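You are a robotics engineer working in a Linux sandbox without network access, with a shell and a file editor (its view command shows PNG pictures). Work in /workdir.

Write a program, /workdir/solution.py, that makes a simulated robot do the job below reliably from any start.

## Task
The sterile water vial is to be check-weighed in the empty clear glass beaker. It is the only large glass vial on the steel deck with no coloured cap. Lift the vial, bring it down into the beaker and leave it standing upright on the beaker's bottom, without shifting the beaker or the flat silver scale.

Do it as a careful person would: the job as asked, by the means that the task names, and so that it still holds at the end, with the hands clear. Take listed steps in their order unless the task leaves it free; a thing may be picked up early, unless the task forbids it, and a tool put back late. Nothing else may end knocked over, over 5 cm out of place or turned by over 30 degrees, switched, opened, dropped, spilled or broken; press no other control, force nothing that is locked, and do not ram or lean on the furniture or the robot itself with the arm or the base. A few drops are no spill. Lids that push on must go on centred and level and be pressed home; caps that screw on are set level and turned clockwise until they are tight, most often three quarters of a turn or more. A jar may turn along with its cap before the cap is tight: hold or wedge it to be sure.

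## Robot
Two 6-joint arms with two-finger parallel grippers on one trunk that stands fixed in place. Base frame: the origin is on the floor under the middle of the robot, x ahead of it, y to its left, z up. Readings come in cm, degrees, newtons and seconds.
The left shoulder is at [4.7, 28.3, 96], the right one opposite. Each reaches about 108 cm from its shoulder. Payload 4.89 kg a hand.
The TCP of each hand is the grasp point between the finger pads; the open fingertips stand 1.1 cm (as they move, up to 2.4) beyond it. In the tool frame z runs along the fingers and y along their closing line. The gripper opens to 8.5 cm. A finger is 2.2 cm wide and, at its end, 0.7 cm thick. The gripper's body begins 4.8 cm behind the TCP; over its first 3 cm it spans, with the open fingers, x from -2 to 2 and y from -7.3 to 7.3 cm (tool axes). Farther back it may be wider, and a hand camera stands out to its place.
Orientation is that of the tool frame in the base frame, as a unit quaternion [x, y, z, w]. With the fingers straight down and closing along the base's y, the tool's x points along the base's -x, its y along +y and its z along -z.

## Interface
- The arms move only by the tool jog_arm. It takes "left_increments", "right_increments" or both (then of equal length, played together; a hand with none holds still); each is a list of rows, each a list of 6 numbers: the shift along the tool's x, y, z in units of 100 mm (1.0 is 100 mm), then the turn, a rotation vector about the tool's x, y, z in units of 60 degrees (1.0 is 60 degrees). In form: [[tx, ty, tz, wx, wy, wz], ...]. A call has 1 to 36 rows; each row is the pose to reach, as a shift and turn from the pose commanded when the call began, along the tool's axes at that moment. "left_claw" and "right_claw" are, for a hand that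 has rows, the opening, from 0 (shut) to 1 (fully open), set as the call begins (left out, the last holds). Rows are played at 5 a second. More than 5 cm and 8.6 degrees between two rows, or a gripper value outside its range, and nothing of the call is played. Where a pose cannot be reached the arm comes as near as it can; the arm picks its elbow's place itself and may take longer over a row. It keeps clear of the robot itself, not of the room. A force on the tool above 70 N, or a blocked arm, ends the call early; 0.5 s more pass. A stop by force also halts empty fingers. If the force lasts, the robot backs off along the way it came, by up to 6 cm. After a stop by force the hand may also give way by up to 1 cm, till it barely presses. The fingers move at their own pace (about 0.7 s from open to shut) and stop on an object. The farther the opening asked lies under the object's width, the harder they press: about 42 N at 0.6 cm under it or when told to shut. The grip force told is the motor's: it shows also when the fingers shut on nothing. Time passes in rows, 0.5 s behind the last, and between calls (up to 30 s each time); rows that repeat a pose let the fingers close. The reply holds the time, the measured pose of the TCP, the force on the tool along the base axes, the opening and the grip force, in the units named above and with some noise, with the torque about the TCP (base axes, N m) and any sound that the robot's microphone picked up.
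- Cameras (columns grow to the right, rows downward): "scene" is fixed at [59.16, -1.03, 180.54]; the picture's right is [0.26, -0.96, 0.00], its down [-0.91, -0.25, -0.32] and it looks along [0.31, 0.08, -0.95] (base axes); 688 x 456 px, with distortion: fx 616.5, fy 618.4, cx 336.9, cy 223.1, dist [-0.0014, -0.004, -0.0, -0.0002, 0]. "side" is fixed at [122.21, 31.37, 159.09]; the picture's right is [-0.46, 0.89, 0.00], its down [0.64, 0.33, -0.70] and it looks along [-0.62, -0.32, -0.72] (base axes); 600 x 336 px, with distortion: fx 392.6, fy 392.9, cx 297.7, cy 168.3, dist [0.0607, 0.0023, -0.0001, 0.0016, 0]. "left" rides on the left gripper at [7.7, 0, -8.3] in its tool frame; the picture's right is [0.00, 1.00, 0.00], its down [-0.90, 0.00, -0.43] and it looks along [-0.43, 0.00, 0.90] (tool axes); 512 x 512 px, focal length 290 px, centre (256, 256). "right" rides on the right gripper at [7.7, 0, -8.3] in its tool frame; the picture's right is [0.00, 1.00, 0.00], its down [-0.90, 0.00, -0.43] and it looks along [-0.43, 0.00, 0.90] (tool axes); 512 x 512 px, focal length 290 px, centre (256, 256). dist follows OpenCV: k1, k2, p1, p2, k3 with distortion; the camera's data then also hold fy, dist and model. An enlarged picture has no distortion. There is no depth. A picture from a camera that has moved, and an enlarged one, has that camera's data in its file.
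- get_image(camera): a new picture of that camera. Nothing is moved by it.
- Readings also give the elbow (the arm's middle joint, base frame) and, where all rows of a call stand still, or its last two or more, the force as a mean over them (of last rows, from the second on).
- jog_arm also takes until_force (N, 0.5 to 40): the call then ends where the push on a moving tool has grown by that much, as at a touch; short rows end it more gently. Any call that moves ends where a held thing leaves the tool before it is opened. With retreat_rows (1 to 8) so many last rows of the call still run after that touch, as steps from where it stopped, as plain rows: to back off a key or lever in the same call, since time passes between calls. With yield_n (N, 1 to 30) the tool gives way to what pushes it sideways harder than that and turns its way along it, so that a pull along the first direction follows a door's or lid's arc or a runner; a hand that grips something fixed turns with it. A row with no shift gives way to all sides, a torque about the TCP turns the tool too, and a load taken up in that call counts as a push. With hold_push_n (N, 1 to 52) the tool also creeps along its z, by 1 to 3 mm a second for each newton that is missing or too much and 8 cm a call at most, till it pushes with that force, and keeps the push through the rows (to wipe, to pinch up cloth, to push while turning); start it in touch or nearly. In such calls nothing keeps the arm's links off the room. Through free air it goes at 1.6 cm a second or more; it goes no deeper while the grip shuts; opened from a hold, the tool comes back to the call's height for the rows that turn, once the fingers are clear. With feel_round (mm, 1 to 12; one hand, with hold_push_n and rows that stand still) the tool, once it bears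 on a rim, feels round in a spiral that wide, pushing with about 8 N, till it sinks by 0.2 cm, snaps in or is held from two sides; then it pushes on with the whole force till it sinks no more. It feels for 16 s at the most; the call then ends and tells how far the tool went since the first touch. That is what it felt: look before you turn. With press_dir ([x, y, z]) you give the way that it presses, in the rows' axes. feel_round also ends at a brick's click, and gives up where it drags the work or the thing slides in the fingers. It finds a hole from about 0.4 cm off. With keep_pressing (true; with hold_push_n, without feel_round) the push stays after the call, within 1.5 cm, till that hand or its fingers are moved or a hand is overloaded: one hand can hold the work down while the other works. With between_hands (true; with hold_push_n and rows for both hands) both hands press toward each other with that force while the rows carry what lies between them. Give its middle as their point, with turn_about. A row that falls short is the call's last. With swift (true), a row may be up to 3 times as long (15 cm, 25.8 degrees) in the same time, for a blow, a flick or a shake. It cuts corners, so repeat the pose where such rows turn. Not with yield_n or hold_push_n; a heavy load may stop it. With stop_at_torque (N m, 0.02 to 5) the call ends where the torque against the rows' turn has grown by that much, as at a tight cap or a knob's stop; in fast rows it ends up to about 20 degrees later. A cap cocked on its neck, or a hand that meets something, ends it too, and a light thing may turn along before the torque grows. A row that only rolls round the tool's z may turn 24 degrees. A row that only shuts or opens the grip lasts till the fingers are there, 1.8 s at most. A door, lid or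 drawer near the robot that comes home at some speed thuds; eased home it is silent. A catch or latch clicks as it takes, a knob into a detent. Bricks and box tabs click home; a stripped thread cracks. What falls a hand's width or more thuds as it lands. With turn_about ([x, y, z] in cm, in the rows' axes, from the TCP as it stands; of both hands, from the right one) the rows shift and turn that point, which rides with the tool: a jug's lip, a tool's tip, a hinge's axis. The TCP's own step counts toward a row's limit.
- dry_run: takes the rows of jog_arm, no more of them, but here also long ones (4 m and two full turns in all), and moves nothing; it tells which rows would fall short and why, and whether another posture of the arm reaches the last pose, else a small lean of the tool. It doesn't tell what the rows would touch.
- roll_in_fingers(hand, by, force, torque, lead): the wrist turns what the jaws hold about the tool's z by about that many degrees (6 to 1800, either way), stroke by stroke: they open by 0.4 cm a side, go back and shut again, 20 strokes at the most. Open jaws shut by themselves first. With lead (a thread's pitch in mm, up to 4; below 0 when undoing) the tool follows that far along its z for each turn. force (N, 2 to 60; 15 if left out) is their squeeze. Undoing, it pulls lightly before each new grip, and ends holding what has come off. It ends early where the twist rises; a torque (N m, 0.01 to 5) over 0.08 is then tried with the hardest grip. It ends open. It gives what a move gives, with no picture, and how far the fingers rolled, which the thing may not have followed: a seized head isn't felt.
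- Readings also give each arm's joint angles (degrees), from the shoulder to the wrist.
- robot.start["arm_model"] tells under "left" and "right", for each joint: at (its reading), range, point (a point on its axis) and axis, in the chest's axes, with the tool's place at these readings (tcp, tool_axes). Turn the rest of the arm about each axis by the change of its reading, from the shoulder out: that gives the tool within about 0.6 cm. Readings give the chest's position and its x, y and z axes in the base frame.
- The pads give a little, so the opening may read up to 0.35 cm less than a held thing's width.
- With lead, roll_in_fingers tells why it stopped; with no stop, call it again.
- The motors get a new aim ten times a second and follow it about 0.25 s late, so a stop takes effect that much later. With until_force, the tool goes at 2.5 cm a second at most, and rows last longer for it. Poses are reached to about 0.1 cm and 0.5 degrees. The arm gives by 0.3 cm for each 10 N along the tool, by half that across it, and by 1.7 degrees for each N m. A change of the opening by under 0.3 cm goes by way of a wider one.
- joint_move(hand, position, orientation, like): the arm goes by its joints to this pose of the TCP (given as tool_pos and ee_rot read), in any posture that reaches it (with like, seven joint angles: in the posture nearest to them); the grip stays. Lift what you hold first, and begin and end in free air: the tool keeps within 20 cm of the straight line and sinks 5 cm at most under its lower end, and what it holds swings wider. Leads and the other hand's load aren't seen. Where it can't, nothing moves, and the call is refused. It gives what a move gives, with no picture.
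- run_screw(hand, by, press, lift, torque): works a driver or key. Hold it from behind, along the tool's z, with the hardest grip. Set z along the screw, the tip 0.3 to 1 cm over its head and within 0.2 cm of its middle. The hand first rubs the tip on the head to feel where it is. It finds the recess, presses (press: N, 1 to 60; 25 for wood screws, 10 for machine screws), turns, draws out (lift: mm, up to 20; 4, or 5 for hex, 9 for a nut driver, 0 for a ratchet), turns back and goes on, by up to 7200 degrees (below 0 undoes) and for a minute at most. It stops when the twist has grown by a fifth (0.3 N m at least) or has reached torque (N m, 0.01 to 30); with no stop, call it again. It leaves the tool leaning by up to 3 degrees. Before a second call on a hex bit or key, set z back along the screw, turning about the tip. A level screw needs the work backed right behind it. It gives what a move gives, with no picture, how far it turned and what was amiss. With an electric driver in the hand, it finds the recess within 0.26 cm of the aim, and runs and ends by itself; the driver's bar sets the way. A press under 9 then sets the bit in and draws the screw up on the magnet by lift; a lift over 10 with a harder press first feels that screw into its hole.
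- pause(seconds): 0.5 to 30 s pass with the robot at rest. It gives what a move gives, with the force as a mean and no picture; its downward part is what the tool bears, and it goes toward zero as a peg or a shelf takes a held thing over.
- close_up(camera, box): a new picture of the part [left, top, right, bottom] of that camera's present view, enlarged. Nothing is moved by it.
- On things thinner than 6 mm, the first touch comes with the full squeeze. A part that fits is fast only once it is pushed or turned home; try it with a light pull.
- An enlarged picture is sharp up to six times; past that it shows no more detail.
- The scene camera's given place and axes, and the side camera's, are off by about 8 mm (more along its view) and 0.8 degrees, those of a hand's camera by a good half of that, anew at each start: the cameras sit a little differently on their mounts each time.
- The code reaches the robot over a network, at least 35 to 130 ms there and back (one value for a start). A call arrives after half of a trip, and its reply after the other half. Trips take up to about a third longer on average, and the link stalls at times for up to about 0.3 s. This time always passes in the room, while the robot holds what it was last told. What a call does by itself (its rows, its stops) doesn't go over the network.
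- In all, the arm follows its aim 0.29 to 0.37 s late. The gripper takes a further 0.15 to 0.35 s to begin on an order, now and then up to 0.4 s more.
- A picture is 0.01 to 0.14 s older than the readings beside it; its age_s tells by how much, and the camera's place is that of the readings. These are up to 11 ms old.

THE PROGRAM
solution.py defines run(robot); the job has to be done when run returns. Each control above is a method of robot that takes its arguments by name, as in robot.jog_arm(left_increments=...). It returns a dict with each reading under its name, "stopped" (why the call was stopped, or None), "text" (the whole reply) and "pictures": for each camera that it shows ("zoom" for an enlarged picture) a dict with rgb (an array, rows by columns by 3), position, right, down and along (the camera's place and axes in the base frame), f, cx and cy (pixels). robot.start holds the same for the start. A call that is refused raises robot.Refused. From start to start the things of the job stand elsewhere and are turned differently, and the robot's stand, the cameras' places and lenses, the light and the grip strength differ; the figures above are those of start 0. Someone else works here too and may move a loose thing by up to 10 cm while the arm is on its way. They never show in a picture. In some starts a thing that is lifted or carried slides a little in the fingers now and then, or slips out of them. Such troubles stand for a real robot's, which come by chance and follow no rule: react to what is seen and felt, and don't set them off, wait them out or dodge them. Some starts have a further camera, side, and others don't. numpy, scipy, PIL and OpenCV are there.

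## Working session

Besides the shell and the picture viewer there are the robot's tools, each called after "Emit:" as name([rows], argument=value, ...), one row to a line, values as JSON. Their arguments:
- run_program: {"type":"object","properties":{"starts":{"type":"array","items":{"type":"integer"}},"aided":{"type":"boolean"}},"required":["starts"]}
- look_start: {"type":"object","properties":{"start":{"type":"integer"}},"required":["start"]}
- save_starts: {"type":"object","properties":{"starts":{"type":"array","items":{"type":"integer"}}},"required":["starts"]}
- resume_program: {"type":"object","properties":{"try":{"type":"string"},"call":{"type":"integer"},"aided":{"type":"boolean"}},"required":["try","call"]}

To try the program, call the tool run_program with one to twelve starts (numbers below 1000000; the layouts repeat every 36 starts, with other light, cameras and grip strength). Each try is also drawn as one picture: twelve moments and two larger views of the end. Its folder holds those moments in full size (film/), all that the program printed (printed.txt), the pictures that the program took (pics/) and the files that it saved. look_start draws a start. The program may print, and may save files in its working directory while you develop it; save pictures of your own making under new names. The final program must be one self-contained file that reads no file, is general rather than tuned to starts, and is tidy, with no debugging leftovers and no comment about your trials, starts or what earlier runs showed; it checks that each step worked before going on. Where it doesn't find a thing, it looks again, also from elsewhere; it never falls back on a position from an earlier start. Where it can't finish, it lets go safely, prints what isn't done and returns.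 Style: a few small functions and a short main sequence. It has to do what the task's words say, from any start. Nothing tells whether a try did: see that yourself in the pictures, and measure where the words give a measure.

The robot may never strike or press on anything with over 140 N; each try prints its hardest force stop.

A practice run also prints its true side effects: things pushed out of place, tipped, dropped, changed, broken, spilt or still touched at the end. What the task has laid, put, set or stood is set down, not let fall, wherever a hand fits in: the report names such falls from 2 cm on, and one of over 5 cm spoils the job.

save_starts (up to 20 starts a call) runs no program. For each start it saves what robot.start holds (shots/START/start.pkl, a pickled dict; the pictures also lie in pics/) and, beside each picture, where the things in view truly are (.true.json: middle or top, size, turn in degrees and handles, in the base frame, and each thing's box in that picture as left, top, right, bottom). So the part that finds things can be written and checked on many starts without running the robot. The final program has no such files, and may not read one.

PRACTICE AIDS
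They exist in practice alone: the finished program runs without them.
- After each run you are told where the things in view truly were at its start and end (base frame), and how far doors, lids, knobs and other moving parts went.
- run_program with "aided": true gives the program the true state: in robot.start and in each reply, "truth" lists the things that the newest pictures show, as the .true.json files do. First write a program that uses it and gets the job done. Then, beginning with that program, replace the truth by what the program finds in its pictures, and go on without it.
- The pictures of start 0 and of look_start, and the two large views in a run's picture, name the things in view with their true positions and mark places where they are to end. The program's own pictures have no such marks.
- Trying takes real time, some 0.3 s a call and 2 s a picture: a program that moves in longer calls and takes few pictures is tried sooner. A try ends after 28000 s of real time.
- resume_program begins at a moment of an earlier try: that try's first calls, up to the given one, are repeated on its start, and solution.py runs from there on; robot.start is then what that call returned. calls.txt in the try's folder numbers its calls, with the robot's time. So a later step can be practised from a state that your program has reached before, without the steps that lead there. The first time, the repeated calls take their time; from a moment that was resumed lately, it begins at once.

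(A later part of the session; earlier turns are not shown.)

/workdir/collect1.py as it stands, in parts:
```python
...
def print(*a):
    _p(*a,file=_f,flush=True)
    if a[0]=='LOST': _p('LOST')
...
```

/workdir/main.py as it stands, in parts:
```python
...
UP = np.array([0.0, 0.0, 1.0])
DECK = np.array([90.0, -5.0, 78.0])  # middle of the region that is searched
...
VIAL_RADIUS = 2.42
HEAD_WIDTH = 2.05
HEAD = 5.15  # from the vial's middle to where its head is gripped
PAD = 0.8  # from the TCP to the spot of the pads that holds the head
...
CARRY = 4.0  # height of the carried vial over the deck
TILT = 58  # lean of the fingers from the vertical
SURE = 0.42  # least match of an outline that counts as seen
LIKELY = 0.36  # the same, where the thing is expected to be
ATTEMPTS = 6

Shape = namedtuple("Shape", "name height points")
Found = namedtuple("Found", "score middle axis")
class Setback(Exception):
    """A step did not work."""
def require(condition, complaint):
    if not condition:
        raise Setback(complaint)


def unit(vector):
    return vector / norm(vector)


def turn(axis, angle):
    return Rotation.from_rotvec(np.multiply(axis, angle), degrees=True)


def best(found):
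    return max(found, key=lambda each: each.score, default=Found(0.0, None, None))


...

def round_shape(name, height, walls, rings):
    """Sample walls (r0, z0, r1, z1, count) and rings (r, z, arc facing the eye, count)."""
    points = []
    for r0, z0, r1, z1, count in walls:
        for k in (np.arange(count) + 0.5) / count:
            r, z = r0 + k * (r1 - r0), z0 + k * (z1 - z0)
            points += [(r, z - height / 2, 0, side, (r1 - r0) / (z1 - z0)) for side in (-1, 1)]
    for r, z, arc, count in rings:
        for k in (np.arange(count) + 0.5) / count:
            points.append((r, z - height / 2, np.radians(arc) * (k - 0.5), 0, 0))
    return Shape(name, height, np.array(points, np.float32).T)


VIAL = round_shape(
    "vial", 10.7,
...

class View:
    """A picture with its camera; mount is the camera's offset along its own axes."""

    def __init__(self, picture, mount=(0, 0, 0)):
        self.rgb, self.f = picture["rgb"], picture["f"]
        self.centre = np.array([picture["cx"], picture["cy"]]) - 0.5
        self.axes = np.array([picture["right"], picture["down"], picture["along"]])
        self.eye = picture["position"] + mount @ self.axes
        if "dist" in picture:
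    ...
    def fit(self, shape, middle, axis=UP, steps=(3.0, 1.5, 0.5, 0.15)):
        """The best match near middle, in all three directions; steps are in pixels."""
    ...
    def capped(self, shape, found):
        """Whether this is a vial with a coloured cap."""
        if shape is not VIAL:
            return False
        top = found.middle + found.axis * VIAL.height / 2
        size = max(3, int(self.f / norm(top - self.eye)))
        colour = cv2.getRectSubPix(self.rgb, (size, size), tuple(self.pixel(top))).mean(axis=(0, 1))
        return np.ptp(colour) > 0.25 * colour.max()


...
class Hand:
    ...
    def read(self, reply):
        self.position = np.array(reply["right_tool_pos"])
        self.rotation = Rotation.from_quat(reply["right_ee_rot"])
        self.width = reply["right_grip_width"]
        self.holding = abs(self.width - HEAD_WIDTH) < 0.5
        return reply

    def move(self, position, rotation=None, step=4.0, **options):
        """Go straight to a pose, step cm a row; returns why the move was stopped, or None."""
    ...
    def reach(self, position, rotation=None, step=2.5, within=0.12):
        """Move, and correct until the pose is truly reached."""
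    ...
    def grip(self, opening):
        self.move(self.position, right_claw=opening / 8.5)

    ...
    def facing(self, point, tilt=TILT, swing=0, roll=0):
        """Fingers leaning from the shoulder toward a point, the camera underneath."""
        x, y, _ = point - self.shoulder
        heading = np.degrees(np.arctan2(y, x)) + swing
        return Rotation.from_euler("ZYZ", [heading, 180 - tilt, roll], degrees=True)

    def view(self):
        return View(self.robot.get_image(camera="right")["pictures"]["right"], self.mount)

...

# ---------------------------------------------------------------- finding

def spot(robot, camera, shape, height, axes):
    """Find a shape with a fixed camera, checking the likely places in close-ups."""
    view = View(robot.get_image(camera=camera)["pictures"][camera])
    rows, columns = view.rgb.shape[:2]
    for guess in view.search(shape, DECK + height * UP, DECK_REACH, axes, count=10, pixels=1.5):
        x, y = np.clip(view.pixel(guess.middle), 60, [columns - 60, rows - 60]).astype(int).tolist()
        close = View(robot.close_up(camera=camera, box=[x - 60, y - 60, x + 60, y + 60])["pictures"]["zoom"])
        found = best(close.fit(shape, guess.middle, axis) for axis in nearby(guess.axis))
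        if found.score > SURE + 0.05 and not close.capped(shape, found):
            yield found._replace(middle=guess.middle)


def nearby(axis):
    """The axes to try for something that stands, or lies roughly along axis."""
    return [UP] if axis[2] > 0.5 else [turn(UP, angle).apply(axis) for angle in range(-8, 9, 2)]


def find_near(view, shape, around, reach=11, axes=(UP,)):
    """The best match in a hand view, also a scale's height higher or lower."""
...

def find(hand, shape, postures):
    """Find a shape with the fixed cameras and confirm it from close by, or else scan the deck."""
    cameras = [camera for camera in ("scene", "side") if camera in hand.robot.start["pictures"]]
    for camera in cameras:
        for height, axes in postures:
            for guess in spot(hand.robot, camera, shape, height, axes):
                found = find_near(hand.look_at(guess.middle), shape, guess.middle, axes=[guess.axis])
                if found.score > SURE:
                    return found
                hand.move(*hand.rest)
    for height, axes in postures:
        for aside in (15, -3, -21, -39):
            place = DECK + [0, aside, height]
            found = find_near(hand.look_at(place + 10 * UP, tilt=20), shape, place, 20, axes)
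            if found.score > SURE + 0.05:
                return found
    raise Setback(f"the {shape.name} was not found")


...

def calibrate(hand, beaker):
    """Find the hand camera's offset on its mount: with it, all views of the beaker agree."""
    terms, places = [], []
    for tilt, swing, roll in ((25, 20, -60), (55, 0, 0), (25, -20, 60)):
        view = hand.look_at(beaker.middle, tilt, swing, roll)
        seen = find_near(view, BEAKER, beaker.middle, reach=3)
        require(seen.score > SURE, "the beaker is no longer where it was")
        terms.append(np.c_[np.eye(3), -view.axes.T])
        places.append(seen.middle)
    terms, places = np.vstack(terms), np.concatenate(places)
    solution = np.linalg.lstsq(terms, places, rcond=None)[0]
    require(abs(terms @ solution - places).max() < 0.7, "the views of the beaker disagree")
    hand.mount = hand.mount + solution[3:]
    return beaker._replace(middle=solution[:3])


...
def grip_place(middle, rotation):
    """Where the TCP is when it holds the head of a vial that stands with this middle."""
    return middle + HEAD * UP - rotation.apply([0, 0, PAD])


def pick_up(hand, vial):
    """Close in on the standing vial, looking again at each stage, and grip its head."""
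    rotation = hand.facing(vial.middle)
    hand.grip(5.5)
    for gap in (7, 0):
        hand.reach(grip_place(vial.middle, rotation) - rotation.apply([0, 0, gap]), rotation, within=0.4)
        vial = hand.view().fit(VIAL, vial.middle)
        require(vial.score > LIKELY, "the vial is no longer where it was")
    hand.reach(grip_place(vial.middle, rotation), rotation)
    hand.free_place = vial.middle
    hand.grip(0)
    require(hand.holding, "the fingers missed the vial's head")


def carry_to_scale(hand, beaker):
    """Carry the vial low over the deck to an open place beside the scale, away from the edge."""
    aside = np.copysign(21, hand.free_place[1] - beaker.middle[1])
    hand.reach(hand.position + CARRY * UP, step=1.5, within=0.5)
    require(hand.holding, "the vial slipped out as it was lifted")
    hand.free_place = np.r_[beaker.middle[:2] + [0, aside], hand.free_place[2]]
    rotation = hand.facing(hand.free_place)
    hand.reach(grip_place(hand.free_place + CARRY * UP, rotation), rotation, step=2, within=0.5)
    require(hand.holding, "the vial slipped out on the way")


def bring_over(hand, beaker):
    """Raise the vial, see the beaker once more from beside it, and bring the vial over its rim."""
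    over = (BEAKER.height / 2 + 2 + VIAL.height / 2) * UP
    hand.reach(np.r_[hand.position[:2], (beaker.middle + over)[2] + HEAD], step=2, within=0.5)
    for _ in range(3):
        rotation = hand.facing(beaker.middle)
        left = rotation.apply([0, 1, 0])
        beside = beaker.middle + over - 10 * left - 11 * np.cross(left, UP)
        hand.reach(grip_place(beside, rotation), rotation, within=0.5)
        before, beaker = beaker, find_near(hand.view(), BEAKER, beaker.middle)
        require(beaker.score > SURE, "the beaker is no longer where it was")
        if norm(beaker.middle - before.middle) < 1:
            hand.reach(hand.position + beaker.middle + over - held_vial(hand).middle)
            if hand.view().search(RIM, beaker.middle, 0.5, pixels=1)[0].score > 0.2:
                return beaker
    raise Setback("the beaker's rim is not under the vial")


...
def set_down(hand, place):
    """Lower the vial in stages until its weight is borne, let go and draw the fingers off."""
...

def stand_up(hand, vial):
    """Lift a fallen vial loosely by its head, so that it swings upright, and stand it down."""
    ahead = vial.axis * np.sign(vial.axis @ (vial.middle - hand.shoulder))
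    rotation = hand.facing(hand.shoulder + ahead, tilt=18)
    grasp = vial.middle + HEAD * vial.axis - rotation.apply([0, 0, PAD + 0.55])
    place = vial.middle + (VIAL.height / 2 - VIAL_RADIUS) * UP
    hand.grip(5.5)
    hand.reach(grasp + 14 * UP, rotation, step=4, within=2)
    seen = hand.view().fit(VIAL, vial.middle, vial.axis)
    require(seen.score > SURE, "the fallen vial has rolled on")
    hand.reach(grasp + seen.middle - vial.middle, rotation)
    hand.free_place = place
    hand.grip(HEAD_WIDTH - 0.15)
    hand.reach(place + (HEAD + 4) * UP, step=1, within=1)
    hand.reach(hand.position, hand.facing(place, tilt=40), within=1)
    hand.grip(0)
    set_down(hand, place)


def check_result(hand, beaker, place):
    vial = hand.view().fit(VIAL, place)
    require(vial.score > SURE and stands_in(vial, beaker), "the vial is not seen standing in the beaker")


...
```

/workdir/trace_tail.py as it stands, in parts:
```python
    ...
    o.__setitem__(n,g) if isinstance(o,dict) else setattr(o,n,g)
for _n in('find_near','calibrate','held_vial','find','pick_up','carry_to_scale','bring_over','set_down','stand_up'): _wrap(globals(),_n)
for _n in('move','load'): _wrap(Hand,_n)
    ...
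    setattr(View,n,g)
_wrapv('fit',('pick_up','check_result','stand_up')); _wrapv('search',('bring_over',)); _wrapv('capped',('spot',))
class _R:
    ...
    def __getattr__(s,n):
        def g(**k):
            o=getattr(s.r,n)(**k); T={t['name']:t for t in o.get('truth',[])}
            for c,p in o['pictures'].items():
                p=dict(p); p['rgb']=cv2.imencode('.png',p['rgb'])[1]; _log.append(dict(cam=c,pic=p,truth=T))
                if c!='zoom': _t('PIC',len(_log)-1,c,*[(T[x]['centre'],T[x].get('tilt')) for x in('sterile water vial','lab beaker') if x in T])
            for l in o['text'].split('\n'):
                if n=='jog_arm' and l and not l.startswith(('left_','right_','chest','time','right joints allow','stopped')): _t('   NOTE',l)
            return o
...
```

```bash
cd /workdir && python3 - <<'E'
s=open('main.py').read()
def rep(a,b,n=1):
    global s
    assert s.count(a)==n,(a,s.count(a))
    s=s.replace(a,b)
def block(a,b,new):
    global s
    i=s.index(a); j=s.index(b,i); s=s[:i]+new+s[j:]
rep('''SURE = 0.42  # least match of an outline that counts as seen
LIKELY = 0.36  # the same, where the thing is expected to be
''','''HAND_PARTS = [(0, 0, 0), (0, 4.5, -7), (0, -4.5, -7), (8, 0, -10)]  # tips, knuckles, camera
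LIKELY = 0.36  # least match of the vial's outline where it is expected to be
''')
rep('Shape = namedtuple("Shape", "name height points")','Shape = namedtuple("Shape", "name height sure points")  # sure: least match that counts as seen')
rep("def round_shape(name, height, walls, rings):","def round_shape(name, height, sure, walls, rings):")
rep("return Shape(name, height, np","return Shape(name, height, sure, np")
block('VIAL = round_shape(','class View','''VIAL_WALLS = [(2.42, 0.4, 2.42, 7.2, 20), (2.12, 7.8, 0.97, 8.85, 5),
              (0.85, 9.1, 0.85, 9.7, 2), (1.04, 9.8, 1.04, 10.6, 3)]
VIAL = round_shape(
    "vial", 10.7, sure=0.42, walls=VIAL_WALLS,
    rings=[(0.97, 10.68, 360, 20), (0.42, 10.72, 360, 10), (1.0, 9.78, 150, 5),  # head
           (2.2, 7.13, 360, 24), (2.2, 0.7, 360, 16),  # water
           (2.42, 6.42, 150, 8), (2.42, 1.56, 150, 8),  # label
           (2.1, 0.3, 140, 8), (2.38, 0.2, 140, 8)])  # foot
FALLEN_VIAL = round_shape(
    "vial", 10.7, sure=0.5, walls=VIAL_WALLS,
    rings=[(0.97, 10.68, 150, 8), (1.0, 9.78, 150, 8),
           (2.42, 6.42, 150, 12), (2.42, 1.56, 150, 12), (2.38, 0.2, 140, 8)])
BEAKER = round_shape(
    "beaker", 9.5, sure=0.42, walls=[(3.41, 0.6, 3.41, 8.8, 18), (3.15, 0.6, 3.15, 8.8, 12)],
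    rings=[(3.47, 9.42, 360, 48), (2.62, 0.08, 360, 30), (2.19, 0.08, 360, 30), (3.2, 0.2, 140, 10)])
RIM = round_shape("rim", 9.5, sure=0.2, walls=[], rings=[(3.47, 9.42, 280, 48)])


''')
rep("if shape is not VIAL:",'if shape.name != "vial":')
block('    def view(self):','# ---------------------------------------------------------------- finding','''    def overreach(self, position, rotation):
        """The level offset by which a pose lies beyond the arm's reach."""
        wrist = position - rotation.apply([0, 0, 24]) - self.shoulder
        return unit(wrist * [1, 1, 0]) * max(0, norm(wrist) - 89)

    def view(self):
        return View(self.robot.get_image(camera="right")["pictures"]["right"], self.mount)

    def look_at(self, point, tilt=35, swing=0, roll=0):
        """A view of a point from above all that stands on the deck."""
        rotation = self.facing(point, tilt, swing, roll)
        position = point - rotation.apply([3, 0, 16])
        position -= self.overreach(position, rotation)
        position[2] = max(position[2], DECK[2] + 20)
        stopped = self.move(position, rotation, right_claw=1)
        require(not stopped, stopped)
        return self.view()


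''')
rep("found.score > SURE + 0.05 and not close","found.score > shape.sure + 0.03 and not close")
block('def find(hand','def calibrate','''def find(hand, *postures):
    """Find a thing with the fixed cameras and confirm it from close by, or else scan the deck.

    A posture is a shape, the height of its middle over the deck, and its possible axes.
    """
    cameras = [camera for camera in ("scene", "side") if camera in hand.robot.start["pictures"]]
    for camera in cameras:
        for shape, height, axes in postures:
            for guess in spot(hand.robot, camera, shape, height, axes):
                found = find_near(hand.look_at(guess.middle), shape, guess.middle, axes=[guess.axis])
                if found.score > shape.sure:
                    return found
                hand.move(*hand.rest)
    for shape, height, axes in postures:
        for aside in (15, -3, -21, -39):
            place = DECK + [0, aside, height]
            found = find_near(hand.look_at(place + 10 * UP, tilt=20), shape, place, 20, axes)
            if found.score > shape.sure + 0.05:
                return found
    raise Setback(f"the {shape.name} was not found")


def find_beaker(hand):
    return find(hand, (BEAKER, BEAKER.height / 2 + 1.5, [UP]))


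def find_vial(hand):
    level = [turn(UP, angle).apply([1, 0, 0]) for angle in range(0, 360, 10)]
    return find(hand, (VIAL, VIAL.height / 2, [UP]), (FALLEN_VIAL, VIAL_RADIUS, level))


''')
rep('require(seen.score > SURE, "the beaker','require(seen.score > BEAKER.sure, "the beaker')
rep('require(beaker.score > SURE,','require(beaker.score > BEAKER.sure,')
rep('[0].score > 0.2:','[0].score > RIM.sure:')
rep('vial.score > SURE','vial.score > VIAL.sure',2)
rep('def pick_up(','''def open_place(vial, beaker):
    """Where the vial could stand on its side of the scale, well clear of it and of the deck's edge."""
    aside = np.copysign(28, vial.middle[1] - beaker.middle[1])
    return np.r_[beaker.middle[:2] + [-1, aside], DECK[2] + VIAL.height / 2]


def pick_up(''')
block('def carry_to_scale','def bring_over','''def carry_low(hand, place):
    """Carry the vial just above the deck to a place."""
    hand.reach(hand.position + CARRY * UP, step=1.5, within=0.5)
    require(hand.holding, "the vial slipped out as it was lifted")
    hand.free_place, rotation = place, hand.facing(place)
    hand.reach(grip_place(place + CARRY * UP, rotation), rotation, step=2, within=0.5)
    require(hand.holding, "the vial slipped out on the way")


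''')
block('def stand_up','def check_result','''def clear_grip(hand, vial, beaker):
    """An orientation for taking a fallen vial's head, within reach and clear of the beaker."""
    head = vial.middle + HEAD * vial.axis
    for tilt in (15, 24, 32, 40):
        x, y, _ = hand.facing(head, tilt).inv().apply(vial.axis)
        for roll in sorted(np.degrees([np.arctan2(y, x), np.arctan2(-y, -x)]), key=abs):
            rotation = hand.facing(head, tilt, roll=roll)
            gaps = norm((head + rotation.apply(HAND_PARTS) - beaker.middle)[:, :2], axis=1)
            if abs(roll) < 140 and gaps.min() > 7 and not hand.overreach(head, rotation).any():
                return rotation
    raise Setback("the fallen vial cannot be reached safely")


def stand_up(hand, vial, beaker):
    """Lift a fallen vial loosely by its head, so that it swings upright, and stand it down."""
    rotation = clear_grip(hand, vial, beaker)
    hand.reach(vial.middle + HEAD * vial.axis - rotation.apply([0, 0, 15]), rotation, step=4, within=3)
    view = hand.view()
    vial = best(view.fit(FALLEN_VIAL, vial.middle, unit(axis + slope * UP))
                for axis in nearby(vial.axis) for slope in (0, 0.08, 0.16))
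    require(vial.score > FALLEN_VIAL.sure, "the fallen vial has rolled on")
    rotation = clear_grip(hand, vial, beaker)
    grasp = vial.middle + HEAD * vial.axis - rotation.apply([0, 0, PAD + 0.6])
    hand.grip(HEAD_WIDTH + 1.7)
    hand.reach(grasp - rotation.apply([0, 0, 5]), rotation)
    hand.move(grasp, rotation, step=0.4, until_force=4)
    hand.grip(HEAD_WIDTH - 0.15)
    place = hand.free_place = open_place(vial, beaker)
    hanging = vial.middle + (VIAL.height + 1.5) * UP
    hand.reach(hanging - hand.overreach(hanging, rotation), rotation, step=1, within=2)
    hand.reach(np.r_[place[:2], hanging[2]], hand.facing(place, tilt=45), step=1.5, within=1)
    hand.grip(0)
    set_down(hand, place)
    vial = find_near(hand.look_at(place), VIAL, place)
    require(vial.score > VIAL.sure, "the fallen vial did not stay upright")
    return vial


''')
block('        stand_up(hand, vial)\n','    pick_up(hand, vial)\n    carry','        vial = stand_up(hand, vial, beaker)\n')
rep("carry_to_scale(hand, beaker)","carry_low(hand, open_place(vial, beaker))")
open('main.py','w').write(s)
t=open('trace_tail.py').read().replace("'carry_to_scale'","'carry_low','clear_grip'").replace("('pick_up','check_result','stand_up')","('pick_up','check_result')").replace("if c!='zoom': _t","if c=='zoom': _log.pop()\n                else: _t")
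open('trace_tail.py','w').write(t)
E
grep -n SURE main.py
cat > drop_tail.py <<'E'

def _before(robot):
    T={t['name']:t for t in robot.start['truth']}; v=np.array(T['sterile water vial']['centre'])
    ang,dy=_MODE[min(_MODE,key=lambda k:norm(np.subtract(k,v[:2])))]; G=globals(); print('tip',ang,dy); f=G['bring_over']
    def g(hand,beaker):
        G['bring_over']=f
        R=turn(np.cross(UP,turn(UP,ang).apply([1,0,0])),33)*hand.rotation
        P=hand.position+[0,dy,0]+turn(UP,ang).apply([6,0,0]); hand.move(P-hand.overreach(P,R),R,step=2); hand.grip(8); robot.pause(seconds=2)
        raise Setback('harness')
    G['bring_over']=g
_MODE={(87.8,-9.8):(92,8),(84.0,-23.5):(10,0),(92.7,-18.3):(100,0),(101.1,-8.4):(-50,0),(89.1,-22.8):(180,0),(90,-22.5):(-95,0),(92.9,-18.6):(50,0),(87.9,-11.4):(-135,0)}
E
cat main.py trace_tail.py drop_tail.py > solution.py
```

```text
(no output)
```

Emit:
run_program(starts=[20,9,10,11,19,14,12,8], aided=true)

```text
start 20: the program ran to its end; ended at 169 s after 110 calls; force stops 0; side effects: none; picture: runs/014_start20/film.png
truly, at the start (base frame, cm): sterile water vial middle [87.8, -9.8, 83.3], turned -85.0 degrees; lab beaker middle [85.8, 10.2, 84.5], turned -90.0 degrees; bench scale tare button middle [75.4, 4.5, 79.9], slid to -0.0 (shut 0.0, open 0.2)
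truly, at the end (base frame, cm): sterile water vial middle [85.6, 10.0, 85.5], turned -139.0 degrees; lab beaker middle [85.8, 10.1, 84.5], turned -90.0 degrees; bench scale tare button middle [75.4, 4.5, 79.9], slid to -0.0 (shut 0.0, open 0.2)
truly, parts that move: bench scale tare button slides from 0 (shut) to 2 (open) mm: -0 at the start, -0 to -0 on the way, -0 at the end; left mixer button slides from 0 (shut) to 4 (open) mm: -0 at the start, -0 to -0 on the way, -0 at the end; right mixer button slides from 0 (shut) to 4 (open) mm: -0 at the start, -0 to -0 on the way, -0 at the end; cell power switch turns from -22 (shut) to 22 (open) degrees: 22 at the start, 22 to 22 on the way, 22 at the end; carousel index button slides from 0 (shut) to 4 (open) mm: -0 at the start, -0 to -0 on the way, -0 at the end; sharps bin shutter slides from -114 (shut) to 0 (open) mm: -0 at the start, -0 to -0 on the way, -0 at the end; ultraviolet start button slides from 0 (shut) to 4 (open) mm: -0 at the start, -0 to -0 on the way, -0 at the end; label print button slides from 0 (shut) to 4 (open) mm: -0 at the start, -0 to -0 on the way, -0 at the end
tip 92 8
Setback: harness
The vial stands upright in the beaker.

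start 9: the program ran to its end; ended at 115 s after 73 calls; force stops 0; side effects: none; picture: runs/014_start9/film.png
truly, at the start (base frame, cm): sterile water vial middle [84.0, -23.5, 83.3], turned -163.0 degrees; lab beaker middle [95.8, 15.2, 84.5], turned -90.0 degrees
truly, at the end (base frame, cm): sterile water vial middle [95.8, 14.8, 85.5], turned -136.0 degrees; lab beaker middle [95.8, 15.2, 84.5], turned -90.0 degrees
truly, parts that move: bench scale tare button slides from 0 (shut) to 2 (open) mm: -0 at the start, -0 to -0 on the way, -0 at the end; left mixer button slides from 0 (shut) to 4 (open) mm: -0 at the start, -0 to -0 on the way, -0 at the end; right mixer button slides from 0 (shut) to 4 (open) mm: -0 at the start, -0 to -0 on the way, -0 at the end; cell power switch turns from -22 (shut) to 22 (open) degrees: 22 at the start, 22 to 22 on the way, 22 at the end; carousel index button slides from 0 (shut) to 4 (open) mm: -0 at the start, -0 to -0 on the way, -0 at the end; ultraviolet start button slides from 0 (shut) to 4 (open) mm: -0 at the start, -0 to -0 on the way, -0 at the end; label print button slides from 0 (shut) to 4 (open) mm: -0 at the start, -0 to -0 on the way, -0 at the end; right cell drawer slides from 0 (shut) to 360 (open) mm: 0 at the start, 0 to 0 on the way, 0 at the end
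tip 10 0
Setback: harness
The vial stands upright in the beaker.

start 10: the program ran to its end; ended at 107 s after 72 calls; force stops 0; side effects: none; picture: runs/014_start10/film.png
truly, at the start (base frame, cm): sterile water vial middle [92.7, -18.3, 83.3], turned 155.0 degrees; lab beaker middle [95.8, 15.2, 84.5], turned -90.0 degrees
truly, at the end (base frame, cm): sterile water vial middle [96.0, 15.0, 85.5], turned 159.0 degrees; lab beaker middle [95.8, 15.2, 84.5], turned -90.0 degrees
truly, parts that move: bench scale tare button slides from 0 (shut) to 2 (open) mm: -0 at the start, -0 to -0 on the way, -0 at the end; left mixer button slides from 0 (shut) to 4 (open) mm: -0 at the start, -0 to -0 on the way, -0 at the end; right mixer button slides from 0 (shut) to 4 (open) mm: -0 at the start, -0 to -0 on the way, -0 at the end; cell power switch turns from -22 (shut) to 22 (open) degrees: 22 at the start, 22 to 22 on the way, 22 at the end; carousel index button slides from 0 (shut) to 4 (open) mm: -0 at the start, -0 to -0 on the way, -0 at the end; ultraviolet start button slides from 0 (shut) to 4 (open) mm: -0 at the start, -0 to -0 on the way, -0 at the end; label print button slides from 0 (shut) to 4 (open) mm: -0 at the start, -0 to -0 on the way, -0 at the end; mix time dial turns from -60 (shut) to 60 (open) degrees: -60 at the start, -60 to -60 on the way, -60 at the end
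tip 100 0
Setback: harness
The vial stands upright in the beaker.

start 11: the program ran to its end; ended at 119 s after 74 calls; force stops 0; side effects: none; picture: runs/014_start11/film.png
truly, at the start (base frame, cm): sterile water vial middle [101.1, -8.4, 83.3], turned -54.0 degrees; lab beaker middle [95.8, 10.2, 84.5], turned -90.0 degrees
truly, at the end (base frame, cm): sterile water vial middle [95.9, 10.0, 85.5], turned -36.0 degrees; lab beaker middle [95.8, 10.1, 84.5], turned -90.0 degrees
truly, parts that move: bench scale tare button slides from 0 (shut) to 2 (open) mm: -0 at the start, -0 to -0 on the way, -0 at the end; left mixer button slides from 0 (shut) to 4 (open) mm: -0 at the start, -0 to -0 on the way, -0 at the end; right mixer button slides from 0 (shut) to 4 (open) mm: -0 at the start, -0 to -0 on the way, -0 at the end; cell power switch turns from -22 (shut) to 22 (open) degrees: 22 at the start, 22 to 22 on the way, 22 at the end; sharps bin shutter slides from -114 (shut) to 0 (open) mm: -0 at the start, -0 to -0 on the way, -0 at the end; carousel index button slides from 0 (shut) to 4 (open) mm: -0 at the start, -0 to -0 on the way, -0 at the end; ultraviolet start button slides from 0 (shut) to 4 (open) mm: -0 at the start, -0 to -0 on the way, -0 at the end; label print button slides from 0 (shut) to 4 (open) mm: -0 at the start, -0 to -0 on the way, -0 at the end
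tip -50 0
Setback: harness
The vial stands upright in the beaker.

start 19: the program ran to its end; ended at 111 s after 71 calls; force stops 0; side effects: none; picture: runs/014_start19/film.png
truly, at the start (base frame, cm): sterile water vial middle [89.1, -22.8, 83.3], turned -156.0 degrees; lab beaker middle [90.8, 10.2, 84.5], turned -90.0 degrees
truly, at the end (base frame, cm): sterile water vial middle [90.5, 9.6, 85.5], turned -139.0 degrees; lab beaker middle [90.8, 10.1, 84.5], turned -90.0 degrees
truly, parts that move: bench scale tare button slides from 0 (shut) to 2 (open) mm: -0 at the start, -0 to -0 on the way, -0 at the end; left mixer button slides from 0 (shut) to 4 (open) mm: -0 at the start, -0 to -0 on the way, -0 at the end; right mixer button slides from 0 (shut) to 4 (open) mm: -0 at the start, -0 to -0 on the way, -0 at the end; cell power switch turns from -22 (shut) to 22 (open) degrees: 22 at the start, 22 to 22 on the way, 22 at the end; carousel index button slides from 0 (shut) to 4 (open) mm: -0 at the start, -0 to -0 on the way, -0 at the end; ultraviolet start button slides from 0 (shut) to 4 (open) mm: -0 at the start, -0 to -0 on the way, -0 at the end; label print button slides from 0 (shut) to 4 (open) mm: -0 at the start, -0 to -0 on the way, -0 at the end; mix time dial turns from -60 (shut) to 60 (open) degrees: -60 at the start, -60 to -60 on the way, -60 at the end
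tip 180 0
Setback: harness
The vial stands upright in the beaker.

start 14: the program ran to its end; ended at 105 s after 70 calls; force stops 0; side effects: none; picture: runs/014_start14/film.png
truly, at the start (base frame, cm): sterile water vial middle [90.0, -22.5, 83.3], turned -44.0 degrees; lab beaker middle [90.8, 10.2, 84.5], turned -90.0 degrees
truly, at the end (base frame, cm): sterile water vial middle [90.7, 9.9, 85.5], turned -45.0 degrees; lab beaker middle [90.8, 10.2, 84.5], turned -90.0 degrees
truly, parts that move: bench scale tare button slides from 0 (shut) to 2 (open) mm: -0 at the start, -0 to -0 on the way, -0 at the end; left mixer button slides from 0 (shut) to 4 (open) mm: -0 at the start, -0 to -0 on the way, -0 at the end; right mixer button slides from 0 (shut) to 4 (open) mm: -0 at the start, -0 to -0 on the way, -0 at the end; cell power switch turns from -22 (shut) to 22 (open) degrees: 22 at the start, 22 to 22 on the way, 22 at the end; carousel index button slides from 0 (shut) to 4 (open) mm: -0 at the start, -0 to -0 on the way, -0 at the end; ultraviolet start button slides from 0 (shut) to 4 (open) mm: -0 at the start, -0 to -0 on the way, -0 at the end; label print button slides from 0 (shut) to 4 (open) mm: -0 at the start, -0 to -0 on the way, -0 at the end; mix time dial turns from -60 (shut) to 60 (open) degrees: -60 at the start, -60 to -60 on the way, -60 at the end
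tip -95 0
Setback: harness
The vial stands upright in the beaker.

start 12: the program ran to its end; ended at 108 s after 70 calls; force stops 0; side effects: none; picture: runs/014_start12/film.png
truly, at the start (base frame, cm): sterile water vial middle [92.9, -18.6, 83.3], turned 64.0 degrees; lab beaker middle [90.8, 15.2, 84.5], turned -90.0 degrees; bench scale tare button middle [80.4, 9.5, 79.9], slid to -0.0 (shut 0.0, open 0.2); sharps bin middle [90.8, 49.9, 99.0], turned -90.0 degrees; bench scale middle [89.0, 15.0, 78.9], turned -90.0 degrees
truly, at the end (base frame, cm): sterile water vial middle [90.7, 15.0, 85.5], turned 51.0 degrees; lab beaker middle [90.8, 15.2, 84.5], turned -90.0 degrees; bench scale tare button middle [80.4, 9.5, 79.9], slid to -0.0 (shut 0.0, open 0.2); sharps bin middle [90.8, 49.9, 99.0], turned -90.0 degrees; bench scale middle [89.0, 15.0, 78.9], turned -90.0 degrees
truly, parts that move: bench scale tare button slides from 0 (shut) to 2 (open) mm: -0 at the start, -0 to -0 on the way, -0 at the end; left mixer button slides from 0 (shut) to 4 (open) mm: -0 at the start, -0 to -0 on the way, -0 at the end; right mixer button slides from 0 (shut) to 4 (open) mm: -0 at the start, -0 to -0 on the way, -0 at the end; cell power switch turns from -22 (shut) to 22 (open) degrees: 22 at the start, 22 to 22 on the way, 22 at the end; carousel index button slides from 0 (shut) to 4 (open) mm: -0 at the start, -0 to -0 on the way, -0 at the end; ultraviolet start button slides from 0 (shut) to 4 (open) mm: -0 at the start, -0 to -0 on the way, -0 at the end; label print button slides from 0 (shut) to 4 (open) mm: -0 at the start, -0 to -0 on the way, -0 at the end; mix time dial turns from -60 (shut) to 60 (open) degrees: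 -60 at the start, -60 to -60 on the way, -60 at the end
tip 50 0
Setback: harness
The vial stands upright in the beaker.

start 8: the program ran to its end; ended at 106 s after 72 calls; force stops 0; side effects: none; picture: runs/014_start8/film.png
truly, at the start (base frame, cm): sterile water vial middle [87.9, -11.4, 83.3], turned -175.0 degrees; lab beaker middle [85.8, 10.2, 84.5], turned -90.0 degrees; sharps bin middle [85.8, 44.9, 99.0], turned -90.0 degrees; sharps bin shutter middle [88.4, 44.9, 119.8], slid to -0.0 (shut -11.4, open 0.0); bench scale tare button middle [75.4, 4.5, 79.9], slid to -0.0 (shut 0.0, open 0.2); bench scale middle [84.0, 10.0, 78.9], turned -90.0 degrees
truly, at the end (base frame, cm): sterile water vial middle [85.8, 9.9, 85.5], turned -160.0 degrees; lab beaker middle [85.8, 10.2, 84.5], turned -90.0 degrees; sharps bin middle [85.8, 44.9, 99.0], turned -90.0 degrees; sharps bin shutter middle [88.4, 44.9, 119.8], slid to -0.0 (shut -11.4, open 0.0); bench scale tare button middle [75.4, 4.5, 79.9], slid to -0.0 (shut 0.0, open 0.2); bench scale middle [84.0, 10.0, 78.9], turned -90.0 degrees
truly, parts that move: sharps bin shutter slides from -114 (shut) to 0 (open) mm: -0 at the start, -0 to -0 on the way, -0 at the end; bench scale tare button slides from 0 (shut) to 2 (open) mm: -0 at the start, -0 to -0 on the way, -0 at the end; left mixer button slides from 0 (shut) to 4 (open) mm: -0 at the start, -0 to -0 on the way, -0 at the end; right mixer button slides from 0 (shut) to 4 (open) mm: -0 at the start, -0 to -0 on the way, -0 at the end; cell power switch turns from -22 (shut) to 22 (open) degrees: 22 at the start, 22 to 22 on the way, 22 at the end; carousel index button slides from 0 (shut) to 4 (open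) mm: -0 at the start, -0 to -0 on the way, -0 at the end; ultraviolet start button slides from 0 (shut) to 4 (open) mm: -0 at the start, -0 to -0 on the way, -0 at the end; label print button slides from 0 (shut) to 4 (open) mm: -0 at the start, -0 to -0 on the way, -0 at the end
tip -135 0
Setback: harness
The vial stands upright in the beaker.
```

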